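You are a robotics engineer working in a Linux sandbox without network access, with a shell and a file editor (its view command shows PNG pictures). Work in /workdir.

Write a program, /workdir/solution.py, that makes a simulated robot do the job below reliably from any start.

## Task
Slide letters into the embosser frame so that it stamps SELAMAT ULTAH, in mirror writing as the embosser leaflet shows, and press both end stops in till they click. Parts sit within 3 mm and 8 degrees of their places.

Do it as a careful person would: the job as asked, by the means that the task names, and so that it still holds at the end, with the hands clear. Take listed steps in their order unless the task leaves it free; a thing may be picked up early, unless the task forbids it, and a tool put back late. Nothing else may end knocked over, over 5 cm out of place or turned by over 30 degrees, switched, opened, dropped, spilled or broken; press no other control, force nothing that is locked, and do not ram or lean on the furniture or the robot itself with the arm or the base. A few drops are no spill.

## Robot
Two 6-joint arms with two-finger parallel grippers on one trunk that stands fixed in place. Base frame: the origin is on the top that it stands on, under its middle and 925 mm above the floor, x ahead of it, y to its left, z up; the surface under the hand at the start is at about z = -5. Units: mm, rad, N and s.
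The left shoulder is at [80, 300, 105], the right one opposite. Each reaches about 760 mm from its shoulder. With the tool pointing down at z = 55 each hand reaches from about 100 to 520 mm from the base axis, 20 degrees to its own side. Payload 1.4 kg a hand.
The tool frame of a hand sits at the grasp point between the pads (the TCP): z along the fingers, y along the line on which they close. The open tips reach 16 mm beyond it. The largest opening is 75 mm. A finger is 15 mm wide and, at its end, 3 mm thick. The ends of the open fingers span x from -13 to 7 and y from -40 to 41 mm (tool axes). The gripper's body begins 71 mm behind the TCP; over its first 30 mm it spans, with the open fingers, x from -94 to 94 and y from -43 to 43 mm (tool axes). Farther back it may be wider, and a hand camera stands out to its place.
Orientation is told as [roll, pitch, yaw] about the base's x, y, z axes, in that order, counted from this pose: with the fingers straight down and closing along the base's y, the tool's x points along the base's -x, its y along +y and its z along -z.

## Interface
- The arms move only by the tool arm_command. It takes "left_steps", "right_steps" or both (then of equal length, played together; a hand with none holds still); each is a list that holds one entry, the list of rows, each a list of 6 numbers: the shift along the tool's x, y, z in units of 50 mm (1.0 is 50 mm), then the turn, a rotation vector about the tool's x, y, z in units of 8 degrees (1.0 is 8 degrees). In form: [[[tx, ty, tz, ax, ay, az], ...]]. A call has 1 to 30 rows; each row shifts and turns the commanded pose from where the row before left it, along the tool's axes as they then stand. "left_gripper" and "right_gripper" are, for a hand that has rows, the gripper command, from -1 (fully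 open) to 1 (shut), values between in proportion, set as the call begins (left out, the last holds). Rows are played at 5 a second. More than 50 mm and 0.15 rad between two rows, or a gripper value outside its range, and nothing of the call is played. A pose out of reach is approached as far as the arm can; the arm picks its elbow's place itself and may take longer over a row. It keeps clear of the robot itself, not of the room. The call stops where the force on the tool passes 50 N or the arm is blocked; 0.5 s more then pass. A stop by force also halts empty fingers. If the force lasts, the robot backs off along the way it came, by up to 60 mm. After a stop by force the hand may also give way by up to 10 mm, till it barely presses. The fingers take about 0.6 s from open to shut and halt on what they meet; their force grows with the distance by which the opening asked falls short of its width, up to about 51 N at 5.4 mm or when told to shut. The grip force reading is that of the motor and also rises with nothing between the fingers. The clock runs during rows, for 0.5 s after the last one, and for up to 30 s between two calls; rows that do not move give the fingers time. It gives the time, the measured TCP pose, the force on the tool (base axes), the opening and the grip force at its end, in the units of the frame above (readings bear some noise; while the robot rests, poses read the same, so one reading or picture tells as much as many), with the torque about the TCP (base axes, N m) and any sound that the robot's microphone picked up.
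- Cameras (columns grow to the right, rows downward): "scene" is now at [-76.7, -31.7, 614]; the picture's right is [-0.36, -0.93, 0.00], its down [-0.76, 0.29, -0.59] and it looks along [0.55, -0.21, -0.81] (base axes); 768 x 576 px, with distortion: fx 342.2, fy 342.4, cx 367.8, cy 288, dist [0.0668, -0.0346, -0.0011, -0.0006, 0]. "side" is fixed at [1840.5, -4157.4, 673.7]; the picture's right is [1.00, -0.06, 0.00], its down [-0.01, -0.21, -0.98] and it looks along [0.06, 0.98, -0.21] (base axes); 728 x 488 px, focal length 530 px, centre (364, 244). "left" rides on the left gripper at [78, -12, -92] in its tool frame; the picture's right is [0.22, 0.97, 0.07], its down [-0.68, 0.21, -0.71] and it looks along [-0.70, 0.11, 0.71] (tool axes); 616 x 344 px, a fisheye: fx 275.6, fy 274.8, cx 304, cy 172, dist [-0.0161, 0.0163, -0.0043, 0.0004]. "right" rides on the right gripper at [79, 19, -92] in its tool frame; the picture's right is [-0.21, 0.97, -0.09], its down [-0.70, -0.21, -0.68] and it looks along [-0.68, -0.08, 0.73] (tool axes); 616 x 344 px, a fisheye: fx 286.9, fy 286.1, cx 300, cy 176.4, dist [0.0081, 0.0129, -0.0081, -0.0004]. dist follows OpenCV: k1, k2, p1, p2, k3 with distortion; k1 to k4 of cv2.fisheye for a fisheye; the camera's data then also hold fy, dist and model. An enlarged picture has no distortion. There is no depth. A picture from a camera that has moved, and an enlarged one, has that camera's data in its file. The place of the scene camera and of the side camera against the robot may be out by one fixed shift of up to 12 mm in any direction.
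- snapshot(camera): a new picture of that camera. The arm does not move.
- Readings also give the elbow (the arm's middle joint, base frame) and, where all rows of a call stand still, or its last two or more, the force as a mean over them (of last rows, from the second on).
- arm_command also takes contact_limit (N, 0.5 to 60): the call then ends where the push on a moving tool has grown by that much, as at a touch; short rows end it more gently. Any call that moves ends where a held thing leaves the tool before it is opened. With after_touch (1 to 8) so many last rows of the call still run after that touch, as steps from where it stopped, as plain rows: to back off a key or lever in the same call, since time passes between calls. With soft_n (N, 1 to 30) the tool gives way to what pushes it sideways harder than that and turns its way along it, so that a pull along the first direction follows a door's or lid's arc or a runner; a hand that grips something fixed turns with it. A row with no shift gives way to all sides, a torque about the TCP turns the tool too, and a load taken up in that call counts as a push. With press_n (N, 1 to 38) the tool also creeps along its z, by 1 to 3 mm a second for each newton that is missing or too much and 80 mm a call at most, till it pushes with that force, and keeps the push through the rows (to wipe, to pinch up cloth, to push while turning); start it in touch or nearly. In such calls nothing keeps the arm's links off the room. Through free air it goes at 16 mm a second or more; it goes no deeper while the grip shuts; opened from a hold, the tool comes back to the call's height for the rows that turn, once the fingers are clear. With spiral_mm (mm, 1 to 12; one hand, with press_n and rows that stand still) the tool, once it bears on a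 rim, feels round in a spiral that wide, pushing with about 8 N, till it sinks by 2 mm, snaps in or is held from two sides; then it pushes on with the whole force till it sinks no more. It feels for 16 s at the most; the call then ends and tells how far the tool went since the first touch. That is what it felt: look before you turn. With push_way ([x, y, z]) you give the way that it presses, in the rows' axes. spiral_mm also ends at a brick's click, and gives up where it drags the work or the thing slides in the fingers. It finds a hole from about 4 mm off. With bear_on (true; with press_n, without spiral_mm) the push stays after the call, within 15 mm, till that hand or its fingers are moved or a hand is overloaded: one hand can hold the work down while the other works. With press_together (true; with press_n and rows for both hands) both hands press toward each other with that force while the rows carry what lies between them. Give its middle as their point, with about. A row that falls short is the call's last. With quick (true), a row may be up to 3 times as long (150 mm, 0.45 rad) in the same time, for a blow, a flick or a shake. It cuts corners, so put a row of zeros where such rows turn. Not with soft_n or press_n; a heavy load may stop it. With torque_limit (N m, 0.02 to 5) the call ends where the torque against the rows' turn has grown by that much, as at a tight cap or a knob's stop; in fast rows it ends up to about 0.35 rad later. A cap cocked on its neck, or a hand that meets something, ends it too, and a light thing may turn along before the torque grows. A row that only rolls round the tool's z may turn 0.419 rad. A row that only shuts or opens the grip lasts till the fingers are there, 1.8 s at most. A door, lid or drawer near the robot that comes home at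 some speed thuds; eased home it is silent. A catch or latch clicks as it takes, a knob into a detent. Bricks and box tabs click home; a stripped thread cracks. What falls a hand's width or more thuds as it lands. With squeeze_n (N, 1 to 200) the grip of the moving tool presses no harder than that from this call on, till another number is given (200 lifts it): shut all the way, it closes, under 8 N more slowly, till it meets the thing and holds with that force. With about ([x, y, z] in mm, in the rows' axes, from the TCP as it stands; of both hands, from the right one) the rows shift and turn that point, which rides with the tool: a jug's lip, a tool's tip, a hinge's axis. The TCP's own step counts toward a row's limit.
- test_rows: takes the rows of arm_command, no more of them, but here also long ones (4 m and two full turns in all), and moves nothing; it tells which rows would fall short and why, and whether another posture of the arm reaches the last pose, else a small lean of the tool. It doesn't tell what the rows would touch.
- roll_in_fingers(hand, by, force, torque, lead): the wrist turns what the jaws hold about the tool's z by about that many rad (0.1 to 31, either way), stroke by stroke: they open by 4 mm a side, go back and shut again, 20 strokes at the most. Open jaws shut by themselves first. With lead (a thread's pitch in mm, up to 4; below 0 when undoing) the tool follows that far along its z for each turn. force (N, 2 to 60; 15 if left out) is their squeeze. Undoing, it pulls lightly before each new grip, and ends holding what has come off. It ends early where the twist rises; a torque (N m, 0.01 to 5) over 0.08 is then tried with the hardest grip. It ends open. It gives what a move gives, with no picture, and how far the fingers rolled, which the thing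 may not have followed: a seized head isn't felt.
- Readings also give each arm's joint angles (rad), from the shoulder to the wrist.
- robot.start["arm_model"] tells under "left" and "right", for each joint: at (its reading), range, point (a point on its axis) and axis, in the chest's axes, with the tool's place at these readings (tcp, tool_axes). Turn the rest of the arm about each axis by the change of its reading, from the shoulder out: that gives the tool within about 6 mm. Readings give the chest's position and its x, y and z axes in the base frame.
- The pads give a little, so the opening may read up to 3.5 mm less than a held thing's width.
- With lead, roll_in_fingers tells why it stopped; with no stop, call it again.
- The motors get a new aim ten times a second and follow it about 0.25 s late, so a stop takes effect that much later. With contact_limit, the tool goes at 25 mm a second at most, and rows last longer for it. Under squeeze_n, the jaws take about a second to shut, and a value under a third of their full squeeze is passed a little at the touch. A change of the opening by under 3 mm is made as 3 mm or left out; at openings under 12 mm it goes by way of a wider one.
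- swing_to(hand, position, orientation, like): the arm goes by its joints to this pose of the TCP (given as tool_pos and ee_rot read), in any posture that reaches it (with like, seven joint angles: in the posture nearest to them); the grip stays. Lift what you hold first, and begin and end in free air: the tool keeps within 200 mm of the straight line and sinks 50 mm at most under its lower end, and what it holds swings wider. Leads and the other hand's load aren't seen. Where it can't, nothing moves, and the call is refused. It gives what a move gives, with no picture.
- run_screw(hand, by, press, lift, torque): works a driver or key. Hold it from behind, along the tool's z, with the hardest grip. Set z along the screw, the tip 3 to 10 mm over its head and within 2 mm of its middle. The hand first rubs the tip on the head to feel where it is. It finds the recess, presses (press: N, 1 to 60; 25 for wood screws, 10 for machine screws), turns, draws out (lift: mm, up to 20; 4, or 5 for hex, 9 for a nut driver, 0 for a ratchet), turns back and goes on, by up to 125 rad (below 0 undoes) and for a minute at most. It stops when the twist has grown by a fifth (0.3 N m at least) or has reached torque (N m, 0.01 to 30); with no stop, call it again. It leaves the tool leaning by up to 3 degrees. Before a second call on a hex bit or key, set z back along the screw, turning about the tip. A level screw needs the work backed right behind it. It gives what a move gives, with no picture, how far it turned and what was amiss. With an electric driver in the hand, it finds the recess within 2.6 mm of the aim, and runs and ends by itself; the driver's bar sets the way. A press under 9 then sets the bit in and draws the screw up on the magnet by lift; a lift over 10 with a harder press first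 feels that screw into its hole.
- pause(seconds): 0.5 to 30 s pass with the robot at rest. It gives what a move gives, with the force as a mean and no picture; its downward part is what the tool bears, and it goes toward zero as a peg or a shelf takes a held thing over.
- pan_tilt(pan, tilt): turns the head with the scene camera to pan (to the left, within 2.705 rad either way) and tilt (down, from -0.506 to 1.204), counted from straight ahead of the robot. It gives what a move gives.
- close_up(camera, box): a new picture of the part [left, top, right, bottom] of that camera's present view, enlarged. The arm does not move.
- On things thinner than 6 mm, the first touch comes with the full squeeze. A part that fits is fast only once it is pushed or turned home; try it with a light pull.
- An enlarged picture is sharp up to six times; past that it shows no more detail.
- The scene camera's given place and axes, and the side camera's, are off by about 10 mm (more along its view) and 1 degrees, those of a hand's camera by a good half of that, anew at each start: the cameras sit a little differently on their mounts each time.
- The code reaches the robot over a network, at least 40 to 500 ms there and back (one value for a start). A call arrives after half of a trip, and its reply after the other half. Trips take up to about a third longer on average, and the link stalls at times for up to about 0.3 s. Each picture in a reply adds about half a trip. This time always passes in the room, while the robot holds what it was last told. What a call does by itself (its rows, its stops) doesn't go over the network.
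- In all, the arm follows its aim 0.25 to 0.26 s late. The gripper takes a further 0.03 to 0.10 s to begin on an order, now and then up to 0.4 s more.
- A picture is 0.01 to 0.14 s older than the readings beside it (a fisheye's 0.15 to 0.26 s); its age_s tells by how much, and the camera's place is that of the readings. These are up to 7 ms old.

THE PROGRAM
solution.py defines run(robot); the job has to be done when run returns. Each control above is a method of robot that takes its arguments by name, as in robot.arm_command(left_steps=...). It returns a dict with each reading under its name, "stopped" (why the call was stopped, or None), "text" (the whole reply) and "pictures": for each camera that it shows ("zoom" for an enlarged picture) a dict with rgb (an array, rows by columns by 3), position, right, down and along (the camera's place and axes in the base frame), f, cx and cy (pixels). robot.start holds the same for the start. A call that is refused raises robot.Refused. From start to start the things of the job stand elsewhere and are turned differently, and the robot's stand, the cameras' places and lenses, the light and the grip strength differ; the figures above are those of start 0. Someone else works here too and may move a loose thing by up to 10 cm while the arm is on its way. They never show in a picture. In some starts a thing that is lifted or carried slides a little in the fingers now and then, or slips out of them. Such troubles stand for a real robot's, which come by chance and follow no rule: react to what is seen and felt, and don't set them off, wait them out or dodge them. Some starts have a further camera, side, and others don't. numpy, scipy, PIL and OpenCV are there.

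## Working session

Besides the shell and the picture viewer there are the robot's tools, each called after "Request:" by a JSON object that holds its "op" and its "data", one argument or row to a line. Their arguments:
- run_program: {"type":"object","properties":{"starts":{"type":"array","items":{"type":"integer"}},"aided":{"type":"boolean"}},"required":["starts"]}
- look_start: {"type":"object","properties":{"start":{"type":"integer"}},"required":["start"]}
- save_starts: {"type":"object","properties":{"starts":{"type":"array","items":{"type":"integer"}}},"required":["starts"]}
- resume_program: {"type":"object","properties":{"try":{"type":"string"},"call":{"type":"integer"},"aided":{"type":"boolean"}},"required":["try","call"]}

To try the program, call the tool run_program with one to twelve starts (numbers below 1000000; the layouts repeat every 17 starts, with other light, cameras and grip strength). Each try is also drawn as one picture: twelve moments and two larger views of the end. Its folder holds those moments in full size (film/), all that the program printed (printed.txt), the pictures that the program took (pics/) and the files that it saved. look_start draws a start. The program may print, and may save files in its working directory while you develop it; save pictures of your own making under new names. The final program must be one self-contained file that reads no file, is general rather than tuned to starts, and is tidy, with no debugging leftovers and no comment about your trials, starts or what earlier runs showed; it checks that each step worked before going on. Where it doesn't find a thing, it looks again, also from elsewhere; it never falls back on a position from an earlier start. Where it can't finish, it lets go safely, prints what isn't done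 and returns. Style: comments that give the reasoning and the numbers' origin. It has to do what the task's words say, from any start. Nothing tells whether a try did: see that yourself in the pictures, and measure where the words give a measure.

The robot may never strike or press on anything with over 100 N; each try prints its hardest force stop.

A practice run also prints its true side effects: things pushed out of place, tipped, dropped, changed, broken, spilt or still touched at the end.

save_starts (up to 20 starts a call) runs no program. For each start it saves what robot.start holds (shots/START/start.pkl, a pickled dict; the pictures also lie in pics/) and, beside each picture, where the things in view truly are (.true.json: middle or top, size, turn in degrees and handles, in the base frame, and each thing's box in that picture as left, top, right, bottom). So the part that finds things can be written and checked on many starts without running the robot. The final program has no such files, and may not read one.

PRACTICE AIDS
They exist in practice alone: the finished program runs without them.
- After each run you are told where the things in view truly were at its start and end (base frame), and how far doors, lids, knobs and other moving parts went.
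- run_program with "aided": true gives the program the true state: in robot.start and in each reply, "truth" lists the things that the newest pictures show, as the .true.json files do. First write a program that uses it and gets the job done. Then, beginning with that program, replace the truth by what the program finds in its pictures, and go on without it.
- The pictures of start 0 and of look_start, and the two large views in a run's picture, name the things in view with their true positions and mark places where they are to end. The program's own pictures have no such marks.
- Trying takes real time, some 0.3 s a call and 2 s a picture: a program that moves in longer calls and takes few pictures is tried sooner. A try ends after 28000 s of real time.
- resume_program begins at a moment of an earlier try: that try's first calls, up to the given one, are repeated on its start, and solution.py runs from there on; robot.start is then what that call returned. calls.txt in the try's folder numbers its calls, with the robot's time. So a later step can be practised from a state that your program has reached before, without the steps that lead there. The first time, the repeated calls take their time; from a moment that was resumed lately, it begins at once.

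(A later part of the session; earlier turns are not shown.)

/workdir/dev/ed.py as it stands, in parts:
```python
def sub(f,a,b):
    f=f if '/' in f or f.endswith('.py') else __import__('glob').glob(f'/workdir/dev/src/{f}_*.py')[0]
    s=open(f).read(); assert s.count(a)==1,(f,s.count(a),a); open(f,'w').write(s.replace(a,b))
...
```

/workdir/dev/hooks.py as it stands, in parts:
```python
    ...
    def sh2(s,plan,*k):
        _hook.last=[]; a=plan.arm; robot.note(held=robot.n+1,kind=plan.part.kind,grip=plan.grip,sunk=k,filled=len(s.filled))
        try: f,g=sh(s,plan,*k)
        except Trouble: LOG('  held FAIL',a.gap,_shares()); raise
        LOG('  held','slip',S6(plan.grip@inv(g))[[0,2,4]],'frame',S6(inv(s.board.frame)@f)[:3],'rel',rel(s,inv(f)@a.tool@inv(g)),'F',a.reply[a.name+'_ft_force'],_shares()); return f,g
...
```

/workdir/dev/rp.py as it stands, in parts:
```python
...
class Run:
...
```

```bash
cd /workdir/dev && cat hooks.py rec.py lg show.py rp.py ed.py build.py
```

```text
# dev hooks: log what is seen
def _hook(robot):
    global LOG, fit, identify, locate
    robot=Rec(robot); np.set_printoptions(precision=1,suppress=True,linewidth=200)
    lf=open('dev.txt','w')
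    def LOG(*a): print(f'[{robot.n}]',*a,file=lf,flush=True)
    look=Arm.look
    def look2(s,*a):
        p=look(s,*a); p.n=robot.n; robot.note(pic=s.name,joints=s.joints,gap=s.gap,errors=s.errors,mount=s.mount,colour=s.board_colour); return p
    Arm.look=look2
    fol=Arm.follow
    def fol2(s,path,*a,**k):
        j=s.joints; fol(s,path,*a,**k); robot.note(move=s.name,j0=j,path=np.array(path),joints=s.joints,bias=s.bias,db=s.dead_band,free=k.get('free',True),cmd=s.command)
    Arm.follow=fol2
    f0=fit
    def fit(p,shape,pose,*a):
        r=f0(p,shape,pose,*a)
        if not _hook.quiet:
            _hook.best.append((shape,float(r[1]),r[0]))
            robot.note(fit=p.n,cls=len(shape.points)>900 and 'frame' or 'part',pixels=Edges(p,shape,r[0],a[0]).pixels.astype(np.float16),share=r[1],pose=r[0],guess=pose)
        return r
    _hook.quiet=False; _hook.best=[]; i0=identify
    def identify(p,b,place,*a):
        _hook.quiet=True; r=i0(p,b,place,*a); _hook.quiet=False
        robot.note(fit=p.n,place=place,kind=r and r.kind,pose=r and r.pose,pixels=Edges(p,r.solid,inv(p.camera)@r.pose).pixels.astype(np.float32) if r else [])
        LOG('identify',place,*((r.kind,r.middle,round(yaw_of(r.pose)/DEG),round(r.pose[2,2],2)) if r else ('-',))); return r
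    bi=Board.__init__
    def bi2(s,p,a):
        bi(s,p,a); robot.note(board={k:v for k,v in s.__dict__.items() if isinstance(v,(np.ndarray,float))})
        LOG('board',to_step(s.seat)[:3],round(yaw_of(s.seat)/DEG,1),s.scale.round(3).tolist(),'leaflet',to_step(inv(s.middle)@s.leaflet)[1].round(),'corr',np.std([q.correction for q in p],0)/[1,1,1,DEG,DEG,DEG])
        for q in a: LOG(q.name,q.errors[:6]/DEG,q.errors[6:9])
    Board.__init__=bi2
    pk=Bench.pick
    def pk2(s,plan):
        LOG('pick',plan.part.kind,plan.arm.name,place_of(plan.tool),'tilt',round(-np.arcsin(plan.tool[2,0])/DEG),'cost',round(plan.cost,1),'to','frame' if plan.release is None else place_of(plan.release)); r=pk(s,plan); LOG('  gap',plan.arm.gap); return r
    Bench.pick=pk2
    def rel(s,pose):
        r=min((inv(s.board.in_channel(k,ROW_START[k]+POCKET[X]/2))@pose for k in(0,1)),key=lambda q:abs(q[1,3])); return S6(r)
    b0=locate
    def locate(*a):
        r=b0(*a); _hook.last.append(r); return r
    _hook.last=[]
    sh=Setter.sight_held
    def sh2(s,plan,*k):
        _hook.last=[]; a=plan.arm; robot.note(held=robot.n+1,kind=plan.part.kind,grip=plan.grip,sunk=k,filled=len(s.filled))
        try: f,g=sh(s,plan,*k)
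        except Trouble: LOG('  held FAIL',a.gap,_shares()); raise
        LOG('  held','slip',S6(plan.grip@inv(g))[[0,2,4]],'frame',S6(inv(s.board.frame)@f)[:3],'rel',rel(s,inv(f)@a.tool@inv(g)),'F',a.reply[a.name+'_ft_force'],_shares()); return f,g
    Setter.sight_held=sh2
    def _shares(): return [round(float(q[1]),2) for q in _hook.last]
    ic=Setter.find_in_channel
    def ic2(s,p,f,slot):
        r=ic(s,p,f,slot); robot.note(chan=p.n,kind=slot.kind,short=slot.short,filled=len(s.filled)); _hook.last=_hook.last[-3:]
        LOG('  part',slot.kind,p.arm.name,r if r is None else round(r,1),S6(inv(inv(p.camera)@f@slot.now)@_hook.last[-2][0]),_shares()); return r
    Setter.find_in_channel=ic2
    sf=Setter.find_frame
    def sf2(s,*a):
        r=sf(s,*a)
        if r is None: LOG('  NO FRAME',_shares()[-1])
        return r
    Setter.find_frame=sf2
    se=Bench.search
    def se2(s,w): LOG('search',w,s.searches); se(s,w); LOG('known',''.join(sorted(p.kind[0] for p in s.loose)))
    Bench.search=se2
    tk=Arm._take
    def tk2(s,r):
        tk(s,r)
        for l in r['text'].split('\n'):
            if l.startswith('heard'): LOG(l,r[s.name+'_ft_force'])
    Arm._take=tk2
    ti=Trouble.__init__
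    def ti2(s,*a): ti(s,*a); LOG('TROUBLE',*a)
    Trouble.__init__=ti2
    return robot
def S6(pose): return to_step(pose)/[1,1,1,DEG,DEG,DEG]
_run0=run
def run(robot):
    try: _run0(_hook(robot))
    except Exception as e:
        import traceback; LOG(traceback.format_exc()); print('CRASH',repr(e))
import pickle as _pk, time as _tm
class Rec:
    """dev only: logs every call and reply"""
    def __init__(s,robot):
        s._r=robot; s.start=robot.start; s.Refused=robot.Refused; s._f=open('log.pkl','wb'); s.n=0
        s._put('start',{},robot.start,0)
    def _put(s,name,kw,r,dt):
        q={k:v for k,v in r.items() if k!='pictures'}
        q['pictures']={c:{a:b for a,b in p.items() if a!='rgb'} for c,p in r.get('pictures',{}).items()}
        _pk.dump((s.n,name,kw,q,dt),s._f); s._f.flush()
    def note(s,**kw):
        _pk.dump((s.n,'note',kw,{},0),s._f); s._f.flush()
    def __getattr__(s,name):
        f=getattr(s._r,name)
        def g(**kw):
            t=_tm.time(); s.n+=1
            if s.n>950: raise RuntimeError('dev cap')
            try: r=f(**kw)
            except s.Refused as e:
                s._put(name,kw,{'refused':str(e)},_tm.time()-t); raise
            s._put(name,kw,r,_tm.time()-t); return r
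        return g
#!/bin/bash
# lg run start [tail n]
grep -v identify /workdir/runs/$(printf %03d $1)_start$2/dev.txt | grep -v ' gap ' | sed 's/frame \[[^]]*\] //; s/  */ /g; s/\[ /[/g; s/ \]/]/g' | cut -c1-170 | tail -n ${3:-1000}
"""show.py run start cols width n n n ... : the zooms of these calls with the fitted edges"""
import sys; from logs import *; from mont import mont
def show(run,start,ns,cols=3,w=500,over=True,out='/workdir/view/a.png',crop=None):
    L=load(run,start); ims=[]
    for n in ns:
        c=[r for k,name,kw,r,_ in L if k==n and 'zoom' in r.get('pictures',{})]
        if not c: print('no picture',n); continue
        im=cv2.imread(c[0]['pictures']['zoom']['file'])
        if over:
            F=[kw for k,name,kw,r,_ in L if name=='note' and kw.get('fit')==n]
            for c in {f.get('cls') for f in F}:
                    kw=max([f for f in F if f.get('cls')==c],key=lambda f:f.get('share',0))
                    for u,v in np.array(kw['pixels'],float).reshape(-1,2): cv2.circle(im,(int(u*16),int(v*16)),10,(0,255,0),-1,cv2.LINE_AA,4)
        if crop: h=im.shape[0]; im=im[int(crop[1]*h):int(crop[3]*h),int(crop[0]*h):int(crop[2]*h)]
        im=im[::-1,::-1].copy(); im=cv2.resize(im,(w,w*im.shape[0]//im.shape[1]),interpolation=cv2.INTER_CUBIC if w>im.shape[1] else cv2.INTER_AREA)
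        cv2.putText(im,str(n),(4,18),0,0.6,(0,255,255),2); ims.append(im)
    mont(ims,out,cols)
if __name__=='__main__':
    a=[int(x) for x in sys.argv[1:]]
    show(a[0],a[1],a[4:],a[2],abs(a[3]),a[3]>0)
"""replay: pictures of a hooked run"""
from logs import *; from lib import *; import lib, copy
from off import FakeRobot, draw, label
class Run:
    def __init__(s,run,start):
        s.L=L=load(run,start); R=FakeRobot(L[0][3]); s.arms={n:Arm(R,n) for n in('left','right')}
        s.zoom={n:r['pictures']['zoom'] for n,name,kw,r,_ in L if name=='close_up' and 'pictures' in r}
        s.notes=[(n,kw) for n,name,kw,r,_ in L if name=='note']
        s.pn={n:kw for n,kw in s.notes if 'pic' in kw}
        s.board=B=Board.__new__(Board); B.__dict__.update(next(kw['board'] for n,kw in s.notes if 'board' in kw))
        B.solids={k:part_solid(k,B.scale) for k in (*STROKES,STOP,BLANK)}
        B.holder=holder_solid(B.scale)
        s.ids=[kw for n,kw in s.notes if 'place' in kw]
        s.truth={n:r['truth'] for n,name,kw,r,_ in L if r.get('truth')}
    def pic(s,n):
        kw=s.pn[n]; a=copy.copy(s.arms[kw['pic']]); a.joints,a.gap,a.errors,a.mount,a.board_colour=kw['joints'],kw['gap'],kw['errors'],kw['mount'],kw['colour']
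        return Picture(dict(s.zoom[n],rgb=rgb(s.zoom[n])),a)
def S6(pose): return to_step(pose)/[1,1,1,DEG,DEG,DEG]
def sub(f,a,b):
    f=f if '/' in f or f.endswith('.py') else __import__('glob').glob(f'/workdir/dev/src/{f}_*.py')[0]
    s=open(f).read(); assert s.count(a)==1,(f,s.count(a),a); open(f,'w').write(s.replace(a,b))
def between(f,a,b,new):
    """replaces from the start of a up to (not including) b; b None = to the end"""
    f=__import__('glob').glob(f'/workdir/dev/src/{f}_*.py')[0]
    s=open(f).read(); assert s.count(a)==1,(f,s.count(a),a); i=s.index(a); j=len(s) if b is None else s.index(b,i+1)
    open(f,'w').write(s[:i]+new+s[j:])
import glob,sys
src=''.join(open(f).read() for f in sorted(glob.glob('/workdir/dev/src/p*.py')))
open('/workdir/dev/lib.py','w').write(src)
if len(sys.argv)>1 and sys.argv[1]!='final':
    src+='\n'+open('/workdir/dev/rec.py').read()+''.join(open('/workdir/dev/'+f).read() for f in sys.argv[1:])
if len(sys.argv)>1: open('/workdir/solution.py','w').write(src)
compile(src,'s','exec')
```

```bash
cd /workdir/dev && python3 build.py hooks.py && cp -r src old/src_015 && ls /workdir/runs | tail -5
```

```text
014_start3
014_start4
014_start5
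014_start6
014_start7
```

Request:
{"op": "run_program", "data": {
  "starts": [2,3,0,8,9,11,12,14,15,16],
  "aided": true
}}

```text
start 2: the program ran to its end; ended at 127 s after 85 calls; force stops 0; side effects: em s0 is still touched; picture: runs/015_start2/film.png
truly, at the start (base frame, mm): letter s tile middle [417.0, -207.0, 17.0], turned -72.0 degrees; letter e tile middle [484.0, 210.0, 17.0], turned -23.0 degrees; letter l tile middle [232.0, -290.0, 17.0], turned 42.0 degrees; letter a tile middle [353.0, -338.0, 17.0], turned 73.0 degrees; letter m tile middle [453.0, 98.0, 17.0], turned 90.0 degrees; letter a tile middle [576.0, 133.0, 6.0], turned -79.0 degrees; letter t tile middle [479.0, -268.0, 17.0], turned 22.0 degrees; letter u tile middle [521.0, 181.0, 17.0], turned -173.0 degrees; letter a tile middle [489.0, -23.0, 17.0], turned 159.0 degrees; letter l tile middle [269.0, 64.0, 17.0], turned 88.0 degrees; letter t tile middle [187.0, -120.0, 6.0], turned 134.0 degrees; letter h tile middle [432.0, -82.0, 17.0], turned -92.0 degrees; end stop middle [482.0, -137.0, 16.0], turned 104.0 degrees; end stop middle [269.0, -56.0, 16.0], turned 2.0 degrees; letter f tile middle [361.0, -218.0, 17.0], turned -94.0 degrees; letter k tile middle [386.0, 180.0, 17.0], turned -94.0 degrees
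truly, at the end (base frame, mm): letter s tile middle [380.0, 46.0, 31.0], turned 87.0 degrees; letter e tile middle [484.0, 210.0, 17.0], turned -23.0 degrees; letter m tile middle [453.0, 98.0, 17.0], turned 90.0 degrees; letter a tile middle [576.0, 133.0, 6.0], turned -79.0 degrees; letter u tile middle [521.0, 181.0, 17.0], turned -173.0 degrees; letter a tile middle [489.0, -23.0, 17.0], turned 159.0 degrees; letter l tile middle [269.0, 64.0, 17.0], turned 88.0 degrees; letter t tile middle [187.0, -120.0, 6.0], turned 134.0 degrees; letter h tile middle [432.0, -82.0, 17.0], turned -92.0 degrees; end stop middle [482.0, -137.0, 16.0], turned 104.0 degrees; end stop middle [269.0, -56.0, 16.0], turned 2.0 degrees; embosser frame middle [354.0, -17.0, 16.0], turned -94.0 degrees; embosser board middle [383.0, -19.0, 5.0], turned -94.0 degrees; letter k tile middle [386.0, 180.0, 17.0], turned -94.0 degrees; embosser leaflet middle [674.0, -26.0, 131.0], turned -97.0 degrees
CRASH TypeError("_hook.<locals>.sh2() got an unexpected keyword argument 'sunk'")

start 3: the program ran to its end; ended at 102 s after 88 calls; force stops 0; side effects: em s0 is still touched; picture: runs/015_start3/film.png
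truly, at the start (base frame, mm): letter s tile middle [504.0, -256.0, 14.0], turned -51.0 degrees; letter e tile middle [206.0, -92.0, 14.0], turned 37.0 degrees; letter l tile middle [504.0, -69.0, 14.0], turned -36.0 degrees; letter a tile middle [418.0, -206.0, 14.0], turned -61.0 degrees; letter m tile middle [524.0, -166.0, 14.0], turned -124.0 degrees; letter a tile middle [418.0, -8.0, 14.0], turned -4.0 degrees; letter t tile middle [508.0, 13.0, 14.0], turned 66.0 degrees; letter u tile middle [441.0, -386.0, 14.0], turned -119.0 degrees; letter a tile middle [212.0, -211.0, 14.0], turned -25.0 degrees; letter l tile middle [167.0, 48.0, 0.0], turned -136.0 degrees; letter t tile middle [240.0, -316.0, 14.0], turned -60.0 degrees; letter h tile middle [477.0, 69.0, 14.0], turned -80.0 degrees; end stop middle [397.0, 53.0, 12.0], turned -33.0 degrees; end stop middle [318.0, 205.0, 12.0], turned 114.0 degrees; letter f tile middle [356.0, -326.0, 14.0], turned -89.0 degrees; rice vinegar bottle middle [360.0, 432.0, 111.0], turned 76.0 degrees
truly, at the end (base frame, mm): letter s tile middle [355.0, -45.0, 27.0], turned 90.0 degrees; letter e tile middle [206.0, -92.0, 14.0], turned 37.0 degrees; letter l tile middle [504.0, -69.0, 14.0], turned -36.0 degrees; letter a tile middle [418.0, -206.0, 14.0], turned -61.0 degrees; letter m tile middle [524.0, -166.0, 14.0], turned -124.0 degrees; letter a tile middle [418.0, -8.0, 14.0], turned -4.0 degrees; letter t tile middle [508.0, 13.0, 14.0], turned 66.0 degrees; letter u tile middle [441.0, -386.0, 14.0], turned -119.0 degrees; letter l tile middle [167.0, 48.0, 0.0], turned -136.0 degrees; letter t tile middle [240.0, -316.0, 14.0], turned -60.0 degrees; letter h tile middle [477.0, 69.0, 14.0],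 turned -80.0 degrees; end stop middle [397.0, 53.0, 12.0], turned -33.0 degrees; end stop middle [318.0, 205.0, 12.0], turned 114.0 degrees; embosser frame middle [333.0, -113.0, 13.0], turned -89.0 degrees; embosser board middle [364.0, -114.0, 1.0], turned -89.0 degrees; letter k tile middle [352.0, 98.0, 14.0], turned -89.0 degrees
CRASH TypeError("_hook.<locals>.sh2() got an unexpected keyword argument 'sunk'")

start 0: the program ran to its end; ended at 139 s after 93 calls; force stops 0; side effects: em s0 is still touched; picture: runs/015_start0/film.png
truly, at the start (base frame, mm): letter s tile middle [365.0, 113.0, 21.0], turned 98.0 degrees; letter e tile middle [179.0, -221.0, 21.0], turned -156.0 degrees; letter l tile middle [494.0, -303.0, 21.0], turned 20.0 degrees; letter a tile middle [323.0, 10.0, 21.0], turned -114.0 degrees; letter m tile middle [471.0, -45.0, 21.0], turned -31.0 degrees; letter a tile middle [205.0, -123.0, 21.0], turned 63.0 degrees; letter t tile middle [223.0, -277.0, 21.0], turned 178.0 degrees; letter u tile middle [273.0, 197.0, 21.0], turned -159.0 degrees; letter a tile middle [408.0, -390.0, 21.0], turned -45.0 degrees; letter l tile middle [483.0, -101.0, 21.0], turned -147.0 degrees; letter t tile middle [438.0, -140.0, 21.0], turned 156.0 degrees; letter h tile middle [437.0, -89.0, 21.0], turned 112.0 degrees; end stop middle [464.0, 71.0, 19.0], turned 126.0 degrees; end stop middle [382.0, 5.0, 19.0], turned 100.0 degrees; letter f tile middle [326.0, -348.0, 21.0], turned -89.0 degrees; embosser board middle [334.0, -122.0, 7.0], turned -89.0 degrees
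truly, at the end (base frame, mm): letter s tile middle [325.0, -46.0, 37.0], turned -89.0 degrees; letter e tile middle [179.0, -221.0, 21.0], turned -156.0 degrees; letter l tile middle [494.0, -303.0, 21.0], turned 20.0 degrees; letter a tile middle [323.0, 10.0, 21.0], turned -114.0 degrees; letter m tile middle [471.0, -45.0, 21.0], turned -31.0 degrees; letter a tile middle [205.0, -123.0, 21.0], turned 63.0 degrees; letter t tile middle [223.0, -277.0, 21.0], turned 178.0 degrees; letter u tile middle [273.0, 197.0, 21.0], turned -159.0 degrees; letter a tile middle [408.0, -390.0, 21.0], turned -45.0 degrees; letter l tile middle [483.0, -101.0, 21.0], turned -147.0 degrees; letter t tile middle [438.0, -140.0, 21.0], turned 156.0 degrees; letter h tile middle [437.0, -89.0, 21.0], turned 112.0 degrees; end stop middle [464.0, 71.0, 19.0], turned 126.0 degrees; end stop middle [382.0, 5.0, 19.0], turned 100.0 degrees; embosser frame middle [302.0, -122.0, 20.0], turned -89.0 degrees; embosser board middle [334.0, -122.0, 7.0], turned -89.0 degrees
CRASH TypeError("_hook.<locals>.sh2() got an unexpected keyword argument 'sunk'")

start 8: the program ran to its end; ended at 99 s after 84 calls; force stops 0; side effects: em s0 is still touched; picture: runs/015_start8/film.png
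truly, at the start (base frame, mm): letter s tile middle [401.0, 36.0, 17.0], turned -92.0 degrees; letter e tile middle [446.0, 31.0, 17.0], turned 112.0 degrees; letter l tile middle [406.0, -143.0, 17.0], turned 50.0 degrees; letter a tile middle [487.0, -93.0, 17.0], turned -144.0 degrees; letter m tile middle [400.0, -76.0, 17.0], turned 112.0 degrees; letter a tile middle [201.0, 85.0, 17.0], turned -179.0 degrees; letter t tile middle [442.0, -281.0, 17.0], turned -113.0 degrees; letter u tile middle [489.0, -265.0, 17.0], turned -165.0 degrees; letter a tile middle [482.0, 101.0, 17.0], turned -19.0 degrees; letter l tile middle [287.0, -415.0, 17.0], turned 159.0 degrees; letter t tile middle [465.0, 183.0, 17.0], turned -24.0 degrees; letter h tile middle [234.0, -4.0, 17.0], turned 29.0 degrees; end stop middle [304.0, 197.0, 16.0], turned 68.0 degrees; end stop middle [187.0, -251.0, 16.0], turned -78.0 degrees; letter f tile middle [332.0, -302.0, 17.0], turned -91.0 degrees; letter k tile middle [342.0, 139.0, 17.0], turned -91.0 degrees
truly, at the end (base frame, mm): letter s tile middle [341.0, -7.0, 30.0], turned -91.0 degrees; letter e tile middle [446.0, 31.0, 17.0], turned 112.0 degrees; letter l tile middle [406.0, -143.0, 17.0], turned 50.0 degrees; letter a tile middle [487.0, -93.0, 17.0], turned -144.0 degrees; letter m tile middle [400.0, -76.0, 17.0], turned 112.0 degrees; letter a tile middle [201.0, 85.0, 17.0], turned -179.0 degrees; letter t tile middle [442.0, -281.0, 17.0], turned -113.0 degrees; letter u tile middle [489.0, -265.0, 17.0], turned -165.0 degrees; letter a tile middle [482.0, 101.0, 17.0], turned -19.0 degrees; letter l tile middle [287.0, -415.0, 17.0], turned 159.0 degrees; letter t tile middle [465.0, 183.0, 17.0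], turned -24.0 degrees; letter h tile middle [234.0, -4.0, 17.0], turned 29.0 degrees; end stop middle [304.0, 197.0, 16.0], turned 68.0 degrees; end stop middle [187.0, -251.0, 16.0], turned -78.0 degrees; embosser frame middle [316.0, -80.0, 17.0], turned -91.0 degrees; embosser board middle [348.0, -81.0, 6.0], turned -91.0 degrees
CRASH TypeError("_hook.<locals>.sh2() got an unexpected keyword argument 'sunk'")

start 9: the program ran to its end; ended at 134 s after 101 calls; force stops 0; side effects: em s0 is still touched; picture: runs/015_start9/film.png
truly, at the start (base frame, mm): letter s tile middle [446.0, -31.0, 15.0], turned 140.0 degrees; letter e tile middle [479.0, -206.0, 15.0], turned 176.0 degrees; letter l tile middle [413.0, -79.0, 15.0], turned -94.0 degrees; letter a tile middle [202.0, -358.0, 15.0], turned 176.0 degrees; letter m tile middle [423.0, -434.0, 15.0], turned 158.0 degrees; letter a tile middle [478.0, 84.0, 15.0], turned -63.0 degrees; letter t tile middle [267.0, -440.0, 15.0], turned 124.0 degrees; letter u tile middle [484.0, 22.0, 15.0], turned 176.0 degrees; letter a tile middle [456.0, -107.0, 15.0], turned 25.0 degrees; letter l tile middle [230.0, -26.0, 15.0], turned -51.0 degrees; letter t tile middle [205.0, -197.0, 15.0], turned -17.0 degrees; letter h tile middle [503.0, -124.0, 15.0], turned -146.0 degrees; end stop middle [405.0, -227.0, 13.0], turned -4.0 degrees; end stop middle [381.0, -282.0, 13.0], turned 125.0 degrees; letter f tile middle [327.0, -361.0, 15.0], turned -96.0 degrees; embosser board middle [358.0, -163.0, 4.0], turned -96.0 degrees
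truly, at the end (base frame, mm): letter s tile middle [358.0, -95.0, 26.0], turned -96.0 degrees; letter e tile middle [479.0, -206.0, 15.0], turned 176.0 degrees; letter l tile middle [413.0, -79.0, 15.0], turned -94.0 degrees; letter a tile middle [202.0, -358.0, 15.0], turned 176.0 degrees; letter a tile middle [478.0, 84.0, 15.0], turned -63.0 degrees; letter u tile middle [484.0, 22.0, 15.0], turned 176.0 degrees; letter a tile middle [456.0, -107.0, 15.0], turned 25.0 degrees; letter l tile middle [230.0, -26.0, 15.0], turned -51.0 degrees; letter t tile middle [205.0, -197.0, 15.0], turned -17.0 degrees; letter h tile middle [503.0, -124.0, 15.0], turned -146.0 degrees; end stop middle [405.0, -227.0, 13.0], turned -4.0 degrees; end stop middle [381.0, -282.0, 13.0], turned 125.0 degrees; embosser frame middle [329.0, -159.0, 14.0], turned -96.0 degrees; embosser board middle [358.0, -163.0, 4.0], turned -96.0 degrees; letter k tile middle [369.0, 37.0, 15.0], turned -96.0 degrees; letter f tile middle [327.0, -361.0, 15.0], turned -96.0 degrees
CRASH TypeError("_hook.<locals>.sh2() got an unexpected keyword argument 'sunk'")

start 11: the program ran to its end; ended at 122 s after 91 calls; force stops 0; side effects: em s0 is still touched; picture: runs/015_start11/film.png
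truly, at the start (base frame, mm): letter s tile middle [305.0, -192.0, 10.0], turned -122.0 degrees; letter e tile middle [453.0, -134.0, 10.0], turned 147.0 degrees; letter l tile middle [252.0, -152.0, 10.0], turned 35.0 degrees; letter a tile middle [263.0, -195.0, 10.0], turned -32.0 degrees; letter m tile middle [418.0, 179.0, 10.0], turned -139.0 degrees; letter a tile middle [270.0, -252.0, 10.0], turned 165.0 degrees; letter t tile middle [498.0, -112.0, 10.0], turned -1.0 degrees; letter u tile middle [352.0, -322.0, 10.0], turned -29.0 degrees; letter a tile middle [425.0, -268.0, 10.0], turned 24.0 degrees; letter l tile middle [267.0, 146.0, 10.0], turned 7.0 degrees; letter t tile middle [405.0, 59.0, 10.0], turned 42.0 degrees; letter h tile middle [475.0, -21.0, 10.0], turned -168.0 degrees; end stop middle [466.0, -266.0, 8.0], turned 27.0 degrees; end stop middle [468.0, 59.0, 8.0], turned 87.0 degrees; letter f tile middle [344.0, -250.0, 10.0], turned -88.0 degrees; letter k tile middle [332.0, 129.0, 10.0], turned -88.0 degrees
truly, at the end (base frame, mm): letter s tile middle [339.0, 3.0, 20.0], turned -88.0 degrees; letter e tile middle [453.0, -134.0, 10.0], turned 147.0 degrees; letter l tile middle [252.0, -152.0, 10.0], turned 35.0 degrees; letter a tile middle [263.0, -195.0, 10.0], turned -32.0 degrees; letter m tile middle [418.0, 179.0, 10.0], turned -139.0 degrees; letter a tile middle [270.0, -252.0, 10.0], turned 165.0 degrees; letter t tile middle [498.0, -112.0, 10.0], turned -1.0 degrees; letter u tile middle [352.0, -322.0, 10.0], turned -29.0 degrees; letter a tile middle [425.0, -268.0, 10.0], turned 24.0 degrees; letter l tile middle [267.0, 146.0, 10.0], turned 7.0 degrees; letter t tile middle [405.0, 59.0, 10.0], turned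 42.0 degrees; letter h tile middle [475.0, -21.0, 10.0], turned -168.0 degrees; end stop middle [466.0, -266.0, 8.0], turned 27.0 degrees; end stop middle [468.0, 59.0, 8.0], turned 87.0 degrees; embosser frame middle [320.0, -60.0, 9.0], turned -88.0 degrees; embosser board middle [347.0, -60.0, -1.0], turned -88.0 degrees
CRASH TypeError("_hook.<locals>.sh2() got an unexpected keyword argument 'sunk'")

start 12: the program ran to its end; ended at 134 s after 82 calls; force stops 0; side effects: em s0 is still touched; picture: runs/015_start12/film.png
truly, at the start (base frame, mm): letter s tile middle [432.0, 65.0, 10.0], turned 54.0 degrees; letter e tile middle [360.0, 36.0, 10.0], turned -70.0 degrees; letter l tile middle [341.0, -436.0, 10.0], turned -42.0 degrees; letter a tile middle [211.0, -164.0, 10.0], turned 69.0 degrees; letter m tile middle [324.0, -288.0, 10.0], turned 159.0 degrees; letter a tile middle [195.0, -127.0, 10.0], turned 150.0 degrees; letter t tile middle [338.0, -18.0, 10.0], turned -179.0 degrees; letter u tile middle [401.0, 22.0, 10.0], turned -161.0 degrees; letter a tile middle [435.0, -311.0, 10.0], turned 72.0 degrees; letter l tile middle [431.0, 114.0, 10.0], turned 40.0 degrees; letter t tile middle [256.0, 168.0, 10.0], turned -67.0 degrees; letter h tile middle [181.0, -305.0, 10.0], turned 144.0 degrees; end stop middle [421.0, -154.0, 9.0], turned 69.0 degrees; end stop middle [436.0, -54.0, 9.0], turned -110.0 degrees; letter f tile middle [290.0, -305.0, 10.0], turned -92.0 degrees; embosser leaflet middle [573.0, -171.0, 108.0], turned -91.0 degrees
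truly, at the end (base frame, mm): letter s tile middle [302.0, -68.0, 25.0], turned -93.0 degrees; letter e tile middle [360.0, 36.0, 10.0], turned -70.0 degrees; letter l tile middle [341.0, -436.0, 10.0], turned -42.0 degrees; letter a tile middle [211.0, -164.0, 10.0], turned 69.0 degrees; letter m tile middle [324.0, -288.0, 10.0], turned 159.0 degrees; letter a tile middle [195.0, -127.0, 10.0], turned 150.0 degrees; letter t tile middle [338.0, -18.0, 10.0], turned -179.0 degrees; letter u tile middle [401.0, 22.0, 10.0], turned -161.0 degrees; letter a tile middle [435.0, -311.0, 10.0], turned 72.0 degrees; letter l tile middle [431.0, 114.0, 10.0], turned 40.0 degrees; letter t tile middle [256.0, 168.0, 10.0], turned -67.0 degrees; letter h tile middle [181.0, -305.0, 10.0], turned 144.0 degrees; end stop middle [421.0, -154.0, 9.0], turned 69.0 degrees; end stop middle [436.0, -54.0, 9.0], turned -110.0 degrees; embosser frame middle [280.0, -125.0, 9.0], turned -93.0 degrees; embosser board middle [305.0, -126.0, 0.0], turned -92.0 degrees
CRASH TypeError("_hook.<locals>.sh2() got an unexpected keyword argument 'sunk'")

start 14: the program ran to its end; ended at 132 s after 100 calls; force stops 0; side effects: em s0 is still touched; picture: runs/015_start14/film.png
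truly, at the start (base frame, mm): letter s tile middle [451.0, 0.0, 20.0], turned 133.0 degrees; letter e tile middle [325.0, -282.0, 20.0], turned -58.0 degrees; letter l tile middle [504.0, -192.0, 20.0], turned 61.0 degrees; letter a tile middle [254.0, 293.0, 20.0], turned -93.0 degrees; letter m tile middle [403.0, 350.0, 20.0], turned -148.0 degrees; letter a tile middle [547.0, 190.0, 20.0], turned -90.0 degrees; letter t tile middle [396.0, -310.0, 20.0], turned 100.0 degrees; letter u tile middle [266.0, -246.0, 20.0], turned 53.0 degrees; letter a tile middle [287.0, 19.0, 20.0], turned 166.0 degrees; letter l tile middle [456.0, 140.0, 20.0], turned -55.0 degrees; letter t tile middle [355.0, -156.0, 20.0], turned -85.0 degrees; letter h tile middle [536.0, 59.0, 20.0], turned 153.0 degrees; end stop middle [524.0, 139.0, 18.0], turned -139.0 degrees; end stop middle [498.0, -63.0, 18.0], turned -88.0 degrees; letter k tile middle [387.0, 235.0, 20.0], turned -90.0 degrees; letter f tile middle [386.0, -193.0, 20.0], turned -90.0 degrees
truly, at the end (base frame, mm): letter s tile middle [391.0, 91.0, 37.0], turned 90.0 degrees; letter e tile middle [325.0, -282.0, 20.0], turned -58.0 degrees; letter l tile middle [504.0, -192.0, 20.0], turned 61.0 degrees; letter a tile middle [254.0, 293.0, 20.0], turned -93.0 degrees; letter m tile middle [403.0, 350.0, 20.0], turned -148.0 degrees; letter a tile middle [547.0, 190.0, 20.0], turned -90.0 degrees; letter t tile middle [396.0, -310.0, 20.0], turned 100.0 degrees; letter u tile middle [266.0, -246.0, 20.0], turned 53.0 degrees; letter a tile middle [287.0, 19.0, 20.0], turned 166.0 degrees; letter l tile middle [456.0, 140.0, 20.0], turned -55.0 degrees; letter t tile middle [355.0, -156.0, 20.0], turned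 -85.0 degrees; letter h tile middle [536.0, 59.0, 20.0], turned 153.0 degrees; end stop middle [524.0, 139.0, 18.0], turned -139.0 degrees; end stop middle [498.0, -63.0, 18.0], turned -88.0 degrees; embosser frame middle [366.0, 22.0, 19.0], turned -91.0 degrees; embosser board middle [396.0, 21.0, 6.0], turned -90.0 degrees
CRASH TypeError("_hook.<locals>.sh2() got an unexpected keyword argument 'sunk'")

start 15: the program ran to its end; ended at 107 s after 101 calls; force stops 0; side effects: em s0 is still touched; picture: runs/015_start15/film.png
truly, at the start (base frame, mm): letter s tile middle [407.0, -8.0, 15.0], turned -4.0 degrees; letter e tile middle [403.0, -93.0, 15.0], turned -140.0 degrees; letter l tile middle [259.0, -315.0, 15.0], turned -162.0 degrees; letter a tile middle [213.0, -129.0, 15.0], turned 149.0 degrees; letter m tile middle [478.0, -138.0, 15.0], turned 166.0 degrees; letter a tile middle [384.0, -318.0, 15.0], turned 101.0 degrees; letter t tile middle [425.0, -304.0, 15.0], turned -79.0 degrees; letter u tile middle [346.0, -340.0, 15.0], turned 138.0 degrees; letter a tile middle [269.0, -252.0, 15.0], turned -79.0 degrees; letter l tile middle [255.0, -75.0, 15.0], turned -121.0 degrees; letter t tile middle [280.0, 19.0, 15.0], turned 60.0 degrees; letter h tile middle [450.0, 21.0, 15.0], turned -89.0 degrees; end stop middle [498.0, -5.0, 13.0], turned -12.0 degrees; end stop middle [396.0, 116.0, 13.0], turned 65.0 degrees; letter f tile middle [311.0, -317.0, 15.0], turned -97.0 degrees; embosser board middle [343.0, -126.0, 3.0], turned -97.0 degrees
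truly, at the end (base frame, mm): letter s tile middle [344.0, -61.0, 26.0], turned 83.0 degrees; letter e tile middle [403.0, -93.0, 15.0], turned -140.0 degrees; letter l tile middle [259.0, -315.0, 15.0], turned -162.0 degrees; letter a tile middle [213.0, -129.0, 15.0], turned 149.0 degrees; letter m tile middle [478.0, -138.0, 15.0], turned 166.0 degrees; letter a tile middle [384.0, -318.0, 15.0], turned 101.0 degrees; letter t tile middle [425.0, -304.0, 15.0], turned -79.0 degrees; letter u tile middle [346.0, -340.0, 15.0], turned 138.0 degrees; letter a tile middle [269.0, -252.0, 15.0], turned -79.0 degrees; letter l tile middle [255.0, -75.0, 15.0], turned -121.0 degrees; letter t tile middle [280.0, 19.0, 15.0], turned 60.0 degrees; letter h tile middle [450.0, 21.0, 15.0], turned -89.0 degrees; end stop middle [498.0, -5.0, 13.0], turned -12.0 degrees; end stop middle [396.0, 116.0, 13.0], turned 65.0 degrees; embosser frame middle [315.0, -121.0, 14.0], turned -97.0 degrees; embosser board middle [343.0, -125.0, 3.0], turned -97.0 degrees
CRASH TypeError("_hook.<locals>.sh2() got an unexpected keyword argument 'sunk'")

start 16: the program ran to its end; ended at 113 s after 111 calls; force stops 0; side effects: em s0 is still touched; picture: runs/015_start16/film.png
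truly, at the start (base frame, mm): letter s tile middle [246.0, 26.0, 18.0], turned 6.0 degrees; letter e tile middle [319.0, 222.0, 18.0], turned -136.0 degrees; letter l tile middle [489.0, -182.0, 18.0], turned 168.0 degrees; letter a tile middle [275.0, -155.0, 18.0], turned -1.0 degrees; letter m tile middle [339.0, -206.0, 18.0], turned -9.0 degrees; letter a tile middle [436.0, -16.0, 18.0], turned -157.0 degrees; letter t tile middle [498.0, -12.0, 18.0], turned -152.0 degrees; letter u tile middle [480.0, 103.0, 18.0], turned -128.0 degrees; letter a tile middle [509.0, -127.0, 18.0], turned 53.0 degrees; letter l tile middle [434.0, -63.0, 18.0], turned 111.0 degrees; letter t tile middle [227.0, 70.0, 18.0], turned 79.0 degrees; letter h tile middle [455.0, -167.0, 18.0], turned -157.0 degrees; end stop middle [271.0, 223.0, 17.0], turned 95.0 degrees; end stop middle [434.0, -356.0, 17.0], turned 47.0 degrees; letter f tile middle [382.0, -278.0, 18.0], turned -85.0 degrees; letter k tile middle [345.0, 123.0, 18.0], turned -85.0 degrees
truly, at the end (base frame, mm): letter s tile middle [361.0, -15.0, 29.0], turned 95.0 degrees; letter e tile middle [319.0, 222.0, 18.0], turned -136.0 degrees; letter l tile middle [489.0, -182.0, 18.0], turned 168.0 degrees; letter a tile middle [275.0, -155.0, 18.0], turned -1.0 degrees; letter m tile middle [339.0, -206.0, 18.0], turned -9.0 degrees; letter a tile middle [436.0, -16.0, 18.0], turned -157.0 degrees; letter t tile middle [498.0, -12.0, 18.0], turned -152.0 degrees; letter u tile middle [480.0, 103.0, 18.0], turned -128.0 degrees; letter a tile middle [509.0, -127.0, 18.0], turned 53.0 degrees; letter l tile middle [434.0, -63.0, 18.0], turned 111.0 degrees; letter t tile middle [227.0, 70.0, 18.0],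 turned 79.0 degrees; letter h tile middle [455.0, -167.0, 18.0], turned -157.0 degrees; end stop middle [271.0, 223.0, 17.0], turned 95.0 degrees; end stop middle [434.0, -356.0, 17.0], turned 47.0 degrees; embosser frame middle [345.0, -79.0, 18.0], turned -85.0 degrees; embosser board middle [373.0, -77.0, 8.0], turned -85.0 degrees
CRASH TypeError("_hook.<locals>.sh2() got an unexpected keyword argument 'sunk'")
```

```bash
cd /workdir/dev && PYTHONPATH=. python3 - <<'E'
from ed import *
sub('hooks.py',"def sh2(s,plan,*k):\n","def sh2(s,plan,**kk):\n        k=tuple(kk.values())\n")
E
python3 build.py hooks.py; for s in 2 3 0 8 9 11 12 14 15 16; do echo == $s; ./lg 15 $s | grep -v -e '^ ' -e Traceback -e TypeError | cut -c1-150; done
```

```text
== 2
[34] board [358.8 -17.9 3.8] -93.4 [0.95, 0.95, 0.916] leaflet 200.0 corr [0.5 0.5 0.6 0.2 0.2 0.1]
[34] right [0.7 0.2 -0.7 -5.1 0.7 -0.4] [-19. -1.6 0.3]
[34] left [0.3 -0.1 1. 2.8 1.2 0.5] [19. 1.5 0.2]
[34] search [] 0
[72] known AAEFHKLLMSTUsst
[76] pick S right [421.7 -204.5 30.7] tilt 20 cost 1.3 to frame
[81] held slip [0.1 -0.5 1.8] rel [-3.3 7.1 29.6 10.9 -5.1 1.] F [-2.2, -4.1, -1.0] [0.73, 0.93]
[83] held slip [0.4 -0.4 1.6] rel [-2.9 3.5 14.6 9.8 -7.4 0.5] F [-2.7, -4.8, -1.2] [0.73, 0.9]

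== 3
[34] board [327.1 -115. 0.3] -89.5 [1.012, 1.012, 1.003] leaflet 220.0 corr [0.5 0.3 0.6 0.2 0.2 0.1]
[34] right [-0.2 -0.2 0.7 1.1 -1.1 -0.7] [0.7 -1. 1.1]
[34] left [0.2 -0.4 0.4 0.8 0.6 -2.2] [-0.5 1. 0.7]
[34] search [] 0
[75] known AAAEFHKLMSTTUss
[79] pick S right [497.6 -256.4 25.1] tilt 8 cost 0.1 to frame
[84] held slip [1.6 0.6 0.6] rel [-2.6 3.1 29.7 10.8 -6.3 1.6] F [0.3, 0.2, 0.1] [0.67, 0.95]
[86] held slip [1.8 0.9 1.] rel [-3.1 2.1 14.6 8.6 -6.9 0.7] F [-0.3, -0.4, 0.7] [0.65, 0.93]

== 0
[34] board [281.6 -120.1 5.2] -89.1 [1.075, 1.075, 1.073] leaflet 214.0 corr [0.6 0.4 0.7 0.2 0.2 0.1]
[34] right [-0.4 -0.4 1.6 4.1 -1.3 0.1] [4.8 0.7 0.1]
[34] left [0.1 -0.4 1.4 3.1 -1.1 -1.] [-4.3 -0.7 -0.2]
[34] search [] 0
[74] known AAAFHKLLMSSTTUsss
[83] pick S left [390.3 76.9 33.6] tilt 8 cost 0.1 to frame
[89] held slip [-0.3 0.2 2.8] rel [-6. 4. 30.5 10.1 -4. 0.4] F [-0.5, 0.3, 0.3] [0.69, 0.84]
[91] held slip [-0.3 0.1 3.1] rel [-3.5 4.9 12.3 9.7 -6.1 0.3] F [2.4, -3.1, 0.6] [0.7, 0.86]

== 8
[34] board [318.1 -78. 4.4] -91.0 [1.051, 1.051, 0.872] leaflet 207.0 corr [0.5 0.4 0.6 0.3 0.1 0.1]
[34] right [0.8 -0.2 0.4 -0.6 1.9 3.6] [1. 2. -0.1]
[34] left [-0.9 -0.2 0.3 -0.8 -3.7 -0.3] [-1.1 -2.1 0.3]
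[34] search [] 0
[71] known AAAEFHKLLMSTTUs
[74] pick S left [402.5 42.7 31.7] tilt 13 cost 0.5 to frame
[80] held slip [1.9 0.1 2.6] rel [-3.5 5.3 26. 10.7 -3.8 0.9] F [2.1, -1.6, 0.8] [0.68, 0.9]
[82] held slip [1.4 0.4 2.9] rel [-5.6 2.3 11. 9.1 -6.4 -0.] F [1.7, -1.5, 0.1] [0.7, 0.84]

== 9
[34] board [345.6 -160.3 4.1] -95.9 [0.955, 0.955, 0.832] leaflet 180.0 corr [0.4 0.5 0.5 0.2 0.2 0.1]
[34] right [0.4 -0.3 -0.4 -2.9 0.4 0.8] [2.9 -1.7 0.4]
[34] left [-0.5 -0.1 -0.5 -3.9 -1.9 -7.7] [-3.3 1.7 -0.]
[34] search [] 0
[83] known AAAEFHKLLMSTTUss
[87] pick S right [459.8 -29.1 31.5] tilt 16 cost 2.5 to frame
[97] held slip [1.1 -0.6 -0.7] rel [-1.4 4.2 23.2 10.1 -8.3 0.9] F [1.6, 0.9, 1.3] [0.68, 0.96]
[99] held slip [0.7 -1. -1.] rel [-4. 4.8 12.6 9.9 -7.2 0.2] F [-0.3, -0.3, 1.4] [0.67, 0.94]

== 11
[34] board [329. -65.4 0.] -88.4 [0.903, 0.903, 0.81] leaflet 187.0 corr [0.6 0.4 0.8 0.3 0.2 0.1]
[34] right [0.2 -0.2 -0.7 -3.6 1.4 -0.5] [-10. -1.1 0.7]
[34] left [0.3 -0.3 0.1 -0.1 2.3 -3.2] [9.8 1. 1.2]
[34] search [] 0
[74] known AAAEFHKLLMSTTUss
[78] pick S right [313.3 -197.5 25.9] tilt 9 cost 0.2 to frame
[87] held slip [-0.3 -0.6 0.2] rel [-4. 3.4 27.6 9.7 -6.9 0.7] F [-1.7, -3.0, -0.9] [0.64, 0.89]
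[89] held slip [-0.2 -0.6 -0.2] rel [-3.5 3. 12.3 9.7 -7.2 0.4] F [0.4, 0.4, 1.8] [0.64, 0.92]

== 12
[34] board [264. -131.4 -0.6] -92.2 [0.854, 0.854, 0.804] leaflet 179.0 corr [0.4 0.3 0.3 0.1 0.1 0.]
[34] right [1. -0.3 0.5 1.3 3.1 -0.9] [-8.2 -1.9 1.3]
[34] left [-0.5 -0.5 1.4 4.5 0.4 -4.6] [8.5 2. 0.9]
[34] search [] 0
[69] known AAAEFHKLLMSTTUss
[72] pick S left [415.3 59.1 24.] tilt 4 cost 0.1 to frame
[78] held slip [0.4 0.5 2.2] rel [-3.6 6.1 31.6 10.8 -4.6 0.5] F [-0.6, 0.0, 1.0] [0.7, 0.94]
[80] held slip [0.2 0.7 2.3] rel [-3.3 3.1 8.4 9.6 -6.2 0.8] F [2.2, -4.8, -0.9] [0.67, 0.9]

== 14
[34] board [364.7 19.1 5.] -90.2 [1.018, 1.018, 1.032] leaflet 189.0 corr [0.4 0.2 0.4 0.2 0.1 0.]
[34] right [0.3 -0.3 0.2 -0.2 1. -0.7] [-1.3 0.4 -0.2]
[34] left [-0.3 -0.1 0.2 0.4 -0.6 -2.4] [1.3 -0.4 0.1]
[34] search [] 0
[81] known AAAEFHKLLMSTTUss
[84] pick S left [448.9 0.8 33.5] tilt 16 cost 0.6 to frame
[96] held slip [0.9 -0. 1.6] rel [-4.6 3.8 31.4 10. -5.2 0.7] F [3.0, -1.8, 0.3] [0.74, 0.92]
[98] held slip [0.9 -0.1 1.9] rel [-4.8 3.2 12.3 9.7 -6.4 0.3] F [1.3, -0.9, 2.2] [0.78, 0.84]

== 15
[34] board [313.4 -121.7 2.7] -96.8 [0.924, 0.924, 0.878] leaflet 166.0 corr [0.4 0.3 0.5 0.2 0.1 0.1]
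[34] right [0. -0.3 0.8 0.8 -0.2 -0.9] [4.9 1.4 0.6]
[34] left [-0.3 -0.1 -0.2 -0.5 -1.2 0.6] [-4.8 -1.3 0.3]
[34] search [] 0
[88] known AAAEFHKLLMSTTUss
[92] pick S right [404.2 -6.2 29.1] tilt 9 cost 0.1 to frame
[97] held slip [1.2 0.8 0.] rel [-1.4 5.1 27.5 10.1 -7.2 0.4] F [1.6, 0.8, 2.3] [0.59, 0.91]
[99] held slip [1.3 1. 0.1] rel [-4.3 3. 12.5 9.6 -7.2 0.8] F [0.9, 1.8, 1.4] [0.65, 0.95]

== 16
[34] board [332.4 -81.3 5.] -85.1 [0.955, 0.955, 0.627] leaflet 262.0 corr [0.5 0.6 0.6 0.1 0.1 0.1]
[34] right [-0.3 0.5 1.3 2. -0.2 -2.1] [2.1 3.1 0.5]
[34] left [0.2 0.7 0.8 1.3 0.4 -0.5] [-1.9 -3. -0.5]
[34] search [] 0
[98] known AAAFHKLLMSTTUss
[102] pick S right [233.5 25. 31.] tilt 4 cost 0.0 to frame
[107] held slip [1. 2.8 -0.1] rel [-1.4 1.8 29.6 8.9 -7.3 0.2] F [-1.6, -2.5, -1.0] [0.46, 0.9]
[109] held slip [-1.9 -0.4 0.8] rel [-5.3 5.9 8.7 11.2 -6.2 1.] F [-0.1, -0.2, 2.2] [0.48, 0.92]
```

```bash
cd /workdir/dev && cat t_ba.py; cat logs.py; python3 - <<'E'
from rp import *
for st in (2,3,0,8,9,11,12,14,15,16):
    R=Run(15,st)
    T={}
    for n,t in R.truth.items():
        for o in t: T.setdefault(o['name'],o)
    o=T['letter s tile']; 
    print(st,R.board.scale.round(3),o['size'],T['embosser frame']['size'], round(o['size'][2]/22,3),T['embosser frame']['size'][2]/20)
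E
grep identify /workdir/runs/015_start0/dev.txt | grep -E ' (S|stop) '
```

```text
from rp import *; import sys,time
np.set_printoptions(precision=2,suppress=True,linewidth=220)
fo=lib.frame_outline
for arg in sys.argv[1:]:
    run,st=map(int,arg.split(':')); R=Run(run,st); nb=next(n for n,kw in R.notes if 'board' in kw)
    T={t['name']:t for n in R.truth for t in R.truth[n]}; print(arg,'truth',round(T['embosser board']['size'][0]/760,4),T['embosser frame']['size'][2]/20,end='')
    for v in 'OS':
        arms={}; pics=[]
        for n in R.pn:
            if n<=nb and R.zoom[n]['f']<345:
                p=R.pic(n); p.arm=arms.setdefault(p.arm.name,p.arm); pics.append(p)
        lib.frame_outline=fo if v=='O' else frame_solid; t=time.time()
        try: B=Board(pics,list(arms.values())); print(' |',v,len(pics),B.scale[1:].round(4).tolist(),place_of(B.frame).round(1),round(time.time()-t),end='')
        except Trouble as e: print(' |',v,e,end='')
    print()
import pickle,glob,cv2,numpy as np,os,json
np.set_printoptions(precision=2,suppress=True,linewidth=200)
def rundir(k,s=None):
    return sorted(glob.glob(f'/workdir/runs/{int(k):03d}_*'+('' if s is None else f'start{s}')))[0]
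def load(k,s=None):
    d=rundir(k,s); f=open(d+'/log.pkl','rb'); o=[]
    while True:
        try: o.append(pickle.load(f))
        except Exception: break
    files=sorted(glob.glob(d+'/pics/*.png'),key=lambda f:int(os.path.basename(f).split('_')[0]))
    by={}
    for f in files: by.setdefault(os.path.basename(f)[:-4].split('_')[1],[]).append(f)
    for n,name,kw,r,dt in o:
        for c,p in r.get('pictures',{}).items():
            while by.get(c):
                f=by[c].pop(0); j=json.load(open(f[:-4]+'.json'))
                if abs(j['f']-p['f'])<1e-6 and np.allclose(j['position'],p['position']) and j.get('age_s')==p.get('age_s'):
                    p['file']=f; break
    return o
def rgb(p): return cv2.imread(p['file'])[:,:,::-1].copy()
2 [0.95 0.95 0.92] [19.0, 25.0, 20.0] [182.0, 87.0, 18.0] 0.909 0.9
3 [1.01 1.01 1.  ] [20.0, 26.0, 22.0] [194.0, 93.0, 20.0] 1.0 1.0
0 [1.07 1.07 1.07] [22.0, 28.0, 24.0] [206.0, 99.0, 21.0] 1.091 1.05
8 [1.05 1.05 0.87] [21.0, 27.0, 19.0] [202.0, 97.0, 17.0] 0.864 0.85
9 [0.95 0.95 0.83] [19.0, 25.0, 18.0] [183.0, 88.0, 16.0] 0.818 0.8
11 [0.9  0.9  0.81] [18.0, 23.0, 18.0] [173.0, 83.0, 16.0] 0.818 0.8
12 [0.85 0.85 0.8 ] [17.0, 22.0, 18.0] [164.0, 78.0, 16.0] 0.818 0.8
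14 [1.02 1.02 1.03] [20.0, 26.0, 22.0] [195.0, 94.0, 20.0] 1.0 1.0
15 [0.92 0.92 0.88] [18.0, 24.0, 19.0] [177.0, 85.0, 17.0] 0.864 0.85
16 [0.95 0.95 0.63] [19.0, 25.0, 17.0] [184.0, 88.0, 16.0] 0.773 0.8
[50] identify [366.6  13.   15.4] stop [363.8  11.5  12.2] 101 1.0
[58] identify [345.7 117.5  15.4] S [346.3 117.5  14. ] 98 1.0
[61] identify [459.9  80.   15.4] stop [458.6  77.4  17.2] 125 1.0
[62] identify [367.9 128.   15.4] S [359.1 118.7  18.5] 97 1.0
[64] identify [389.9  14.   15.4] stop [376.2  11.5  14.6] 100 1.0
[70] identify [339.8 111.2  15.4] S [345.  114.3  14.9] 99 1.0
[71] identify [435.8  69.2  15.4] stop [445.7  70.7  10.5] 126 1.0
[79] identify [392.1  77.4  15.4] S [390.6  77.7  15.4] 58 1.0
[83] identify [390.6  77.7  15.4] S [391.5  78.7  15.4] 57 1.0
```

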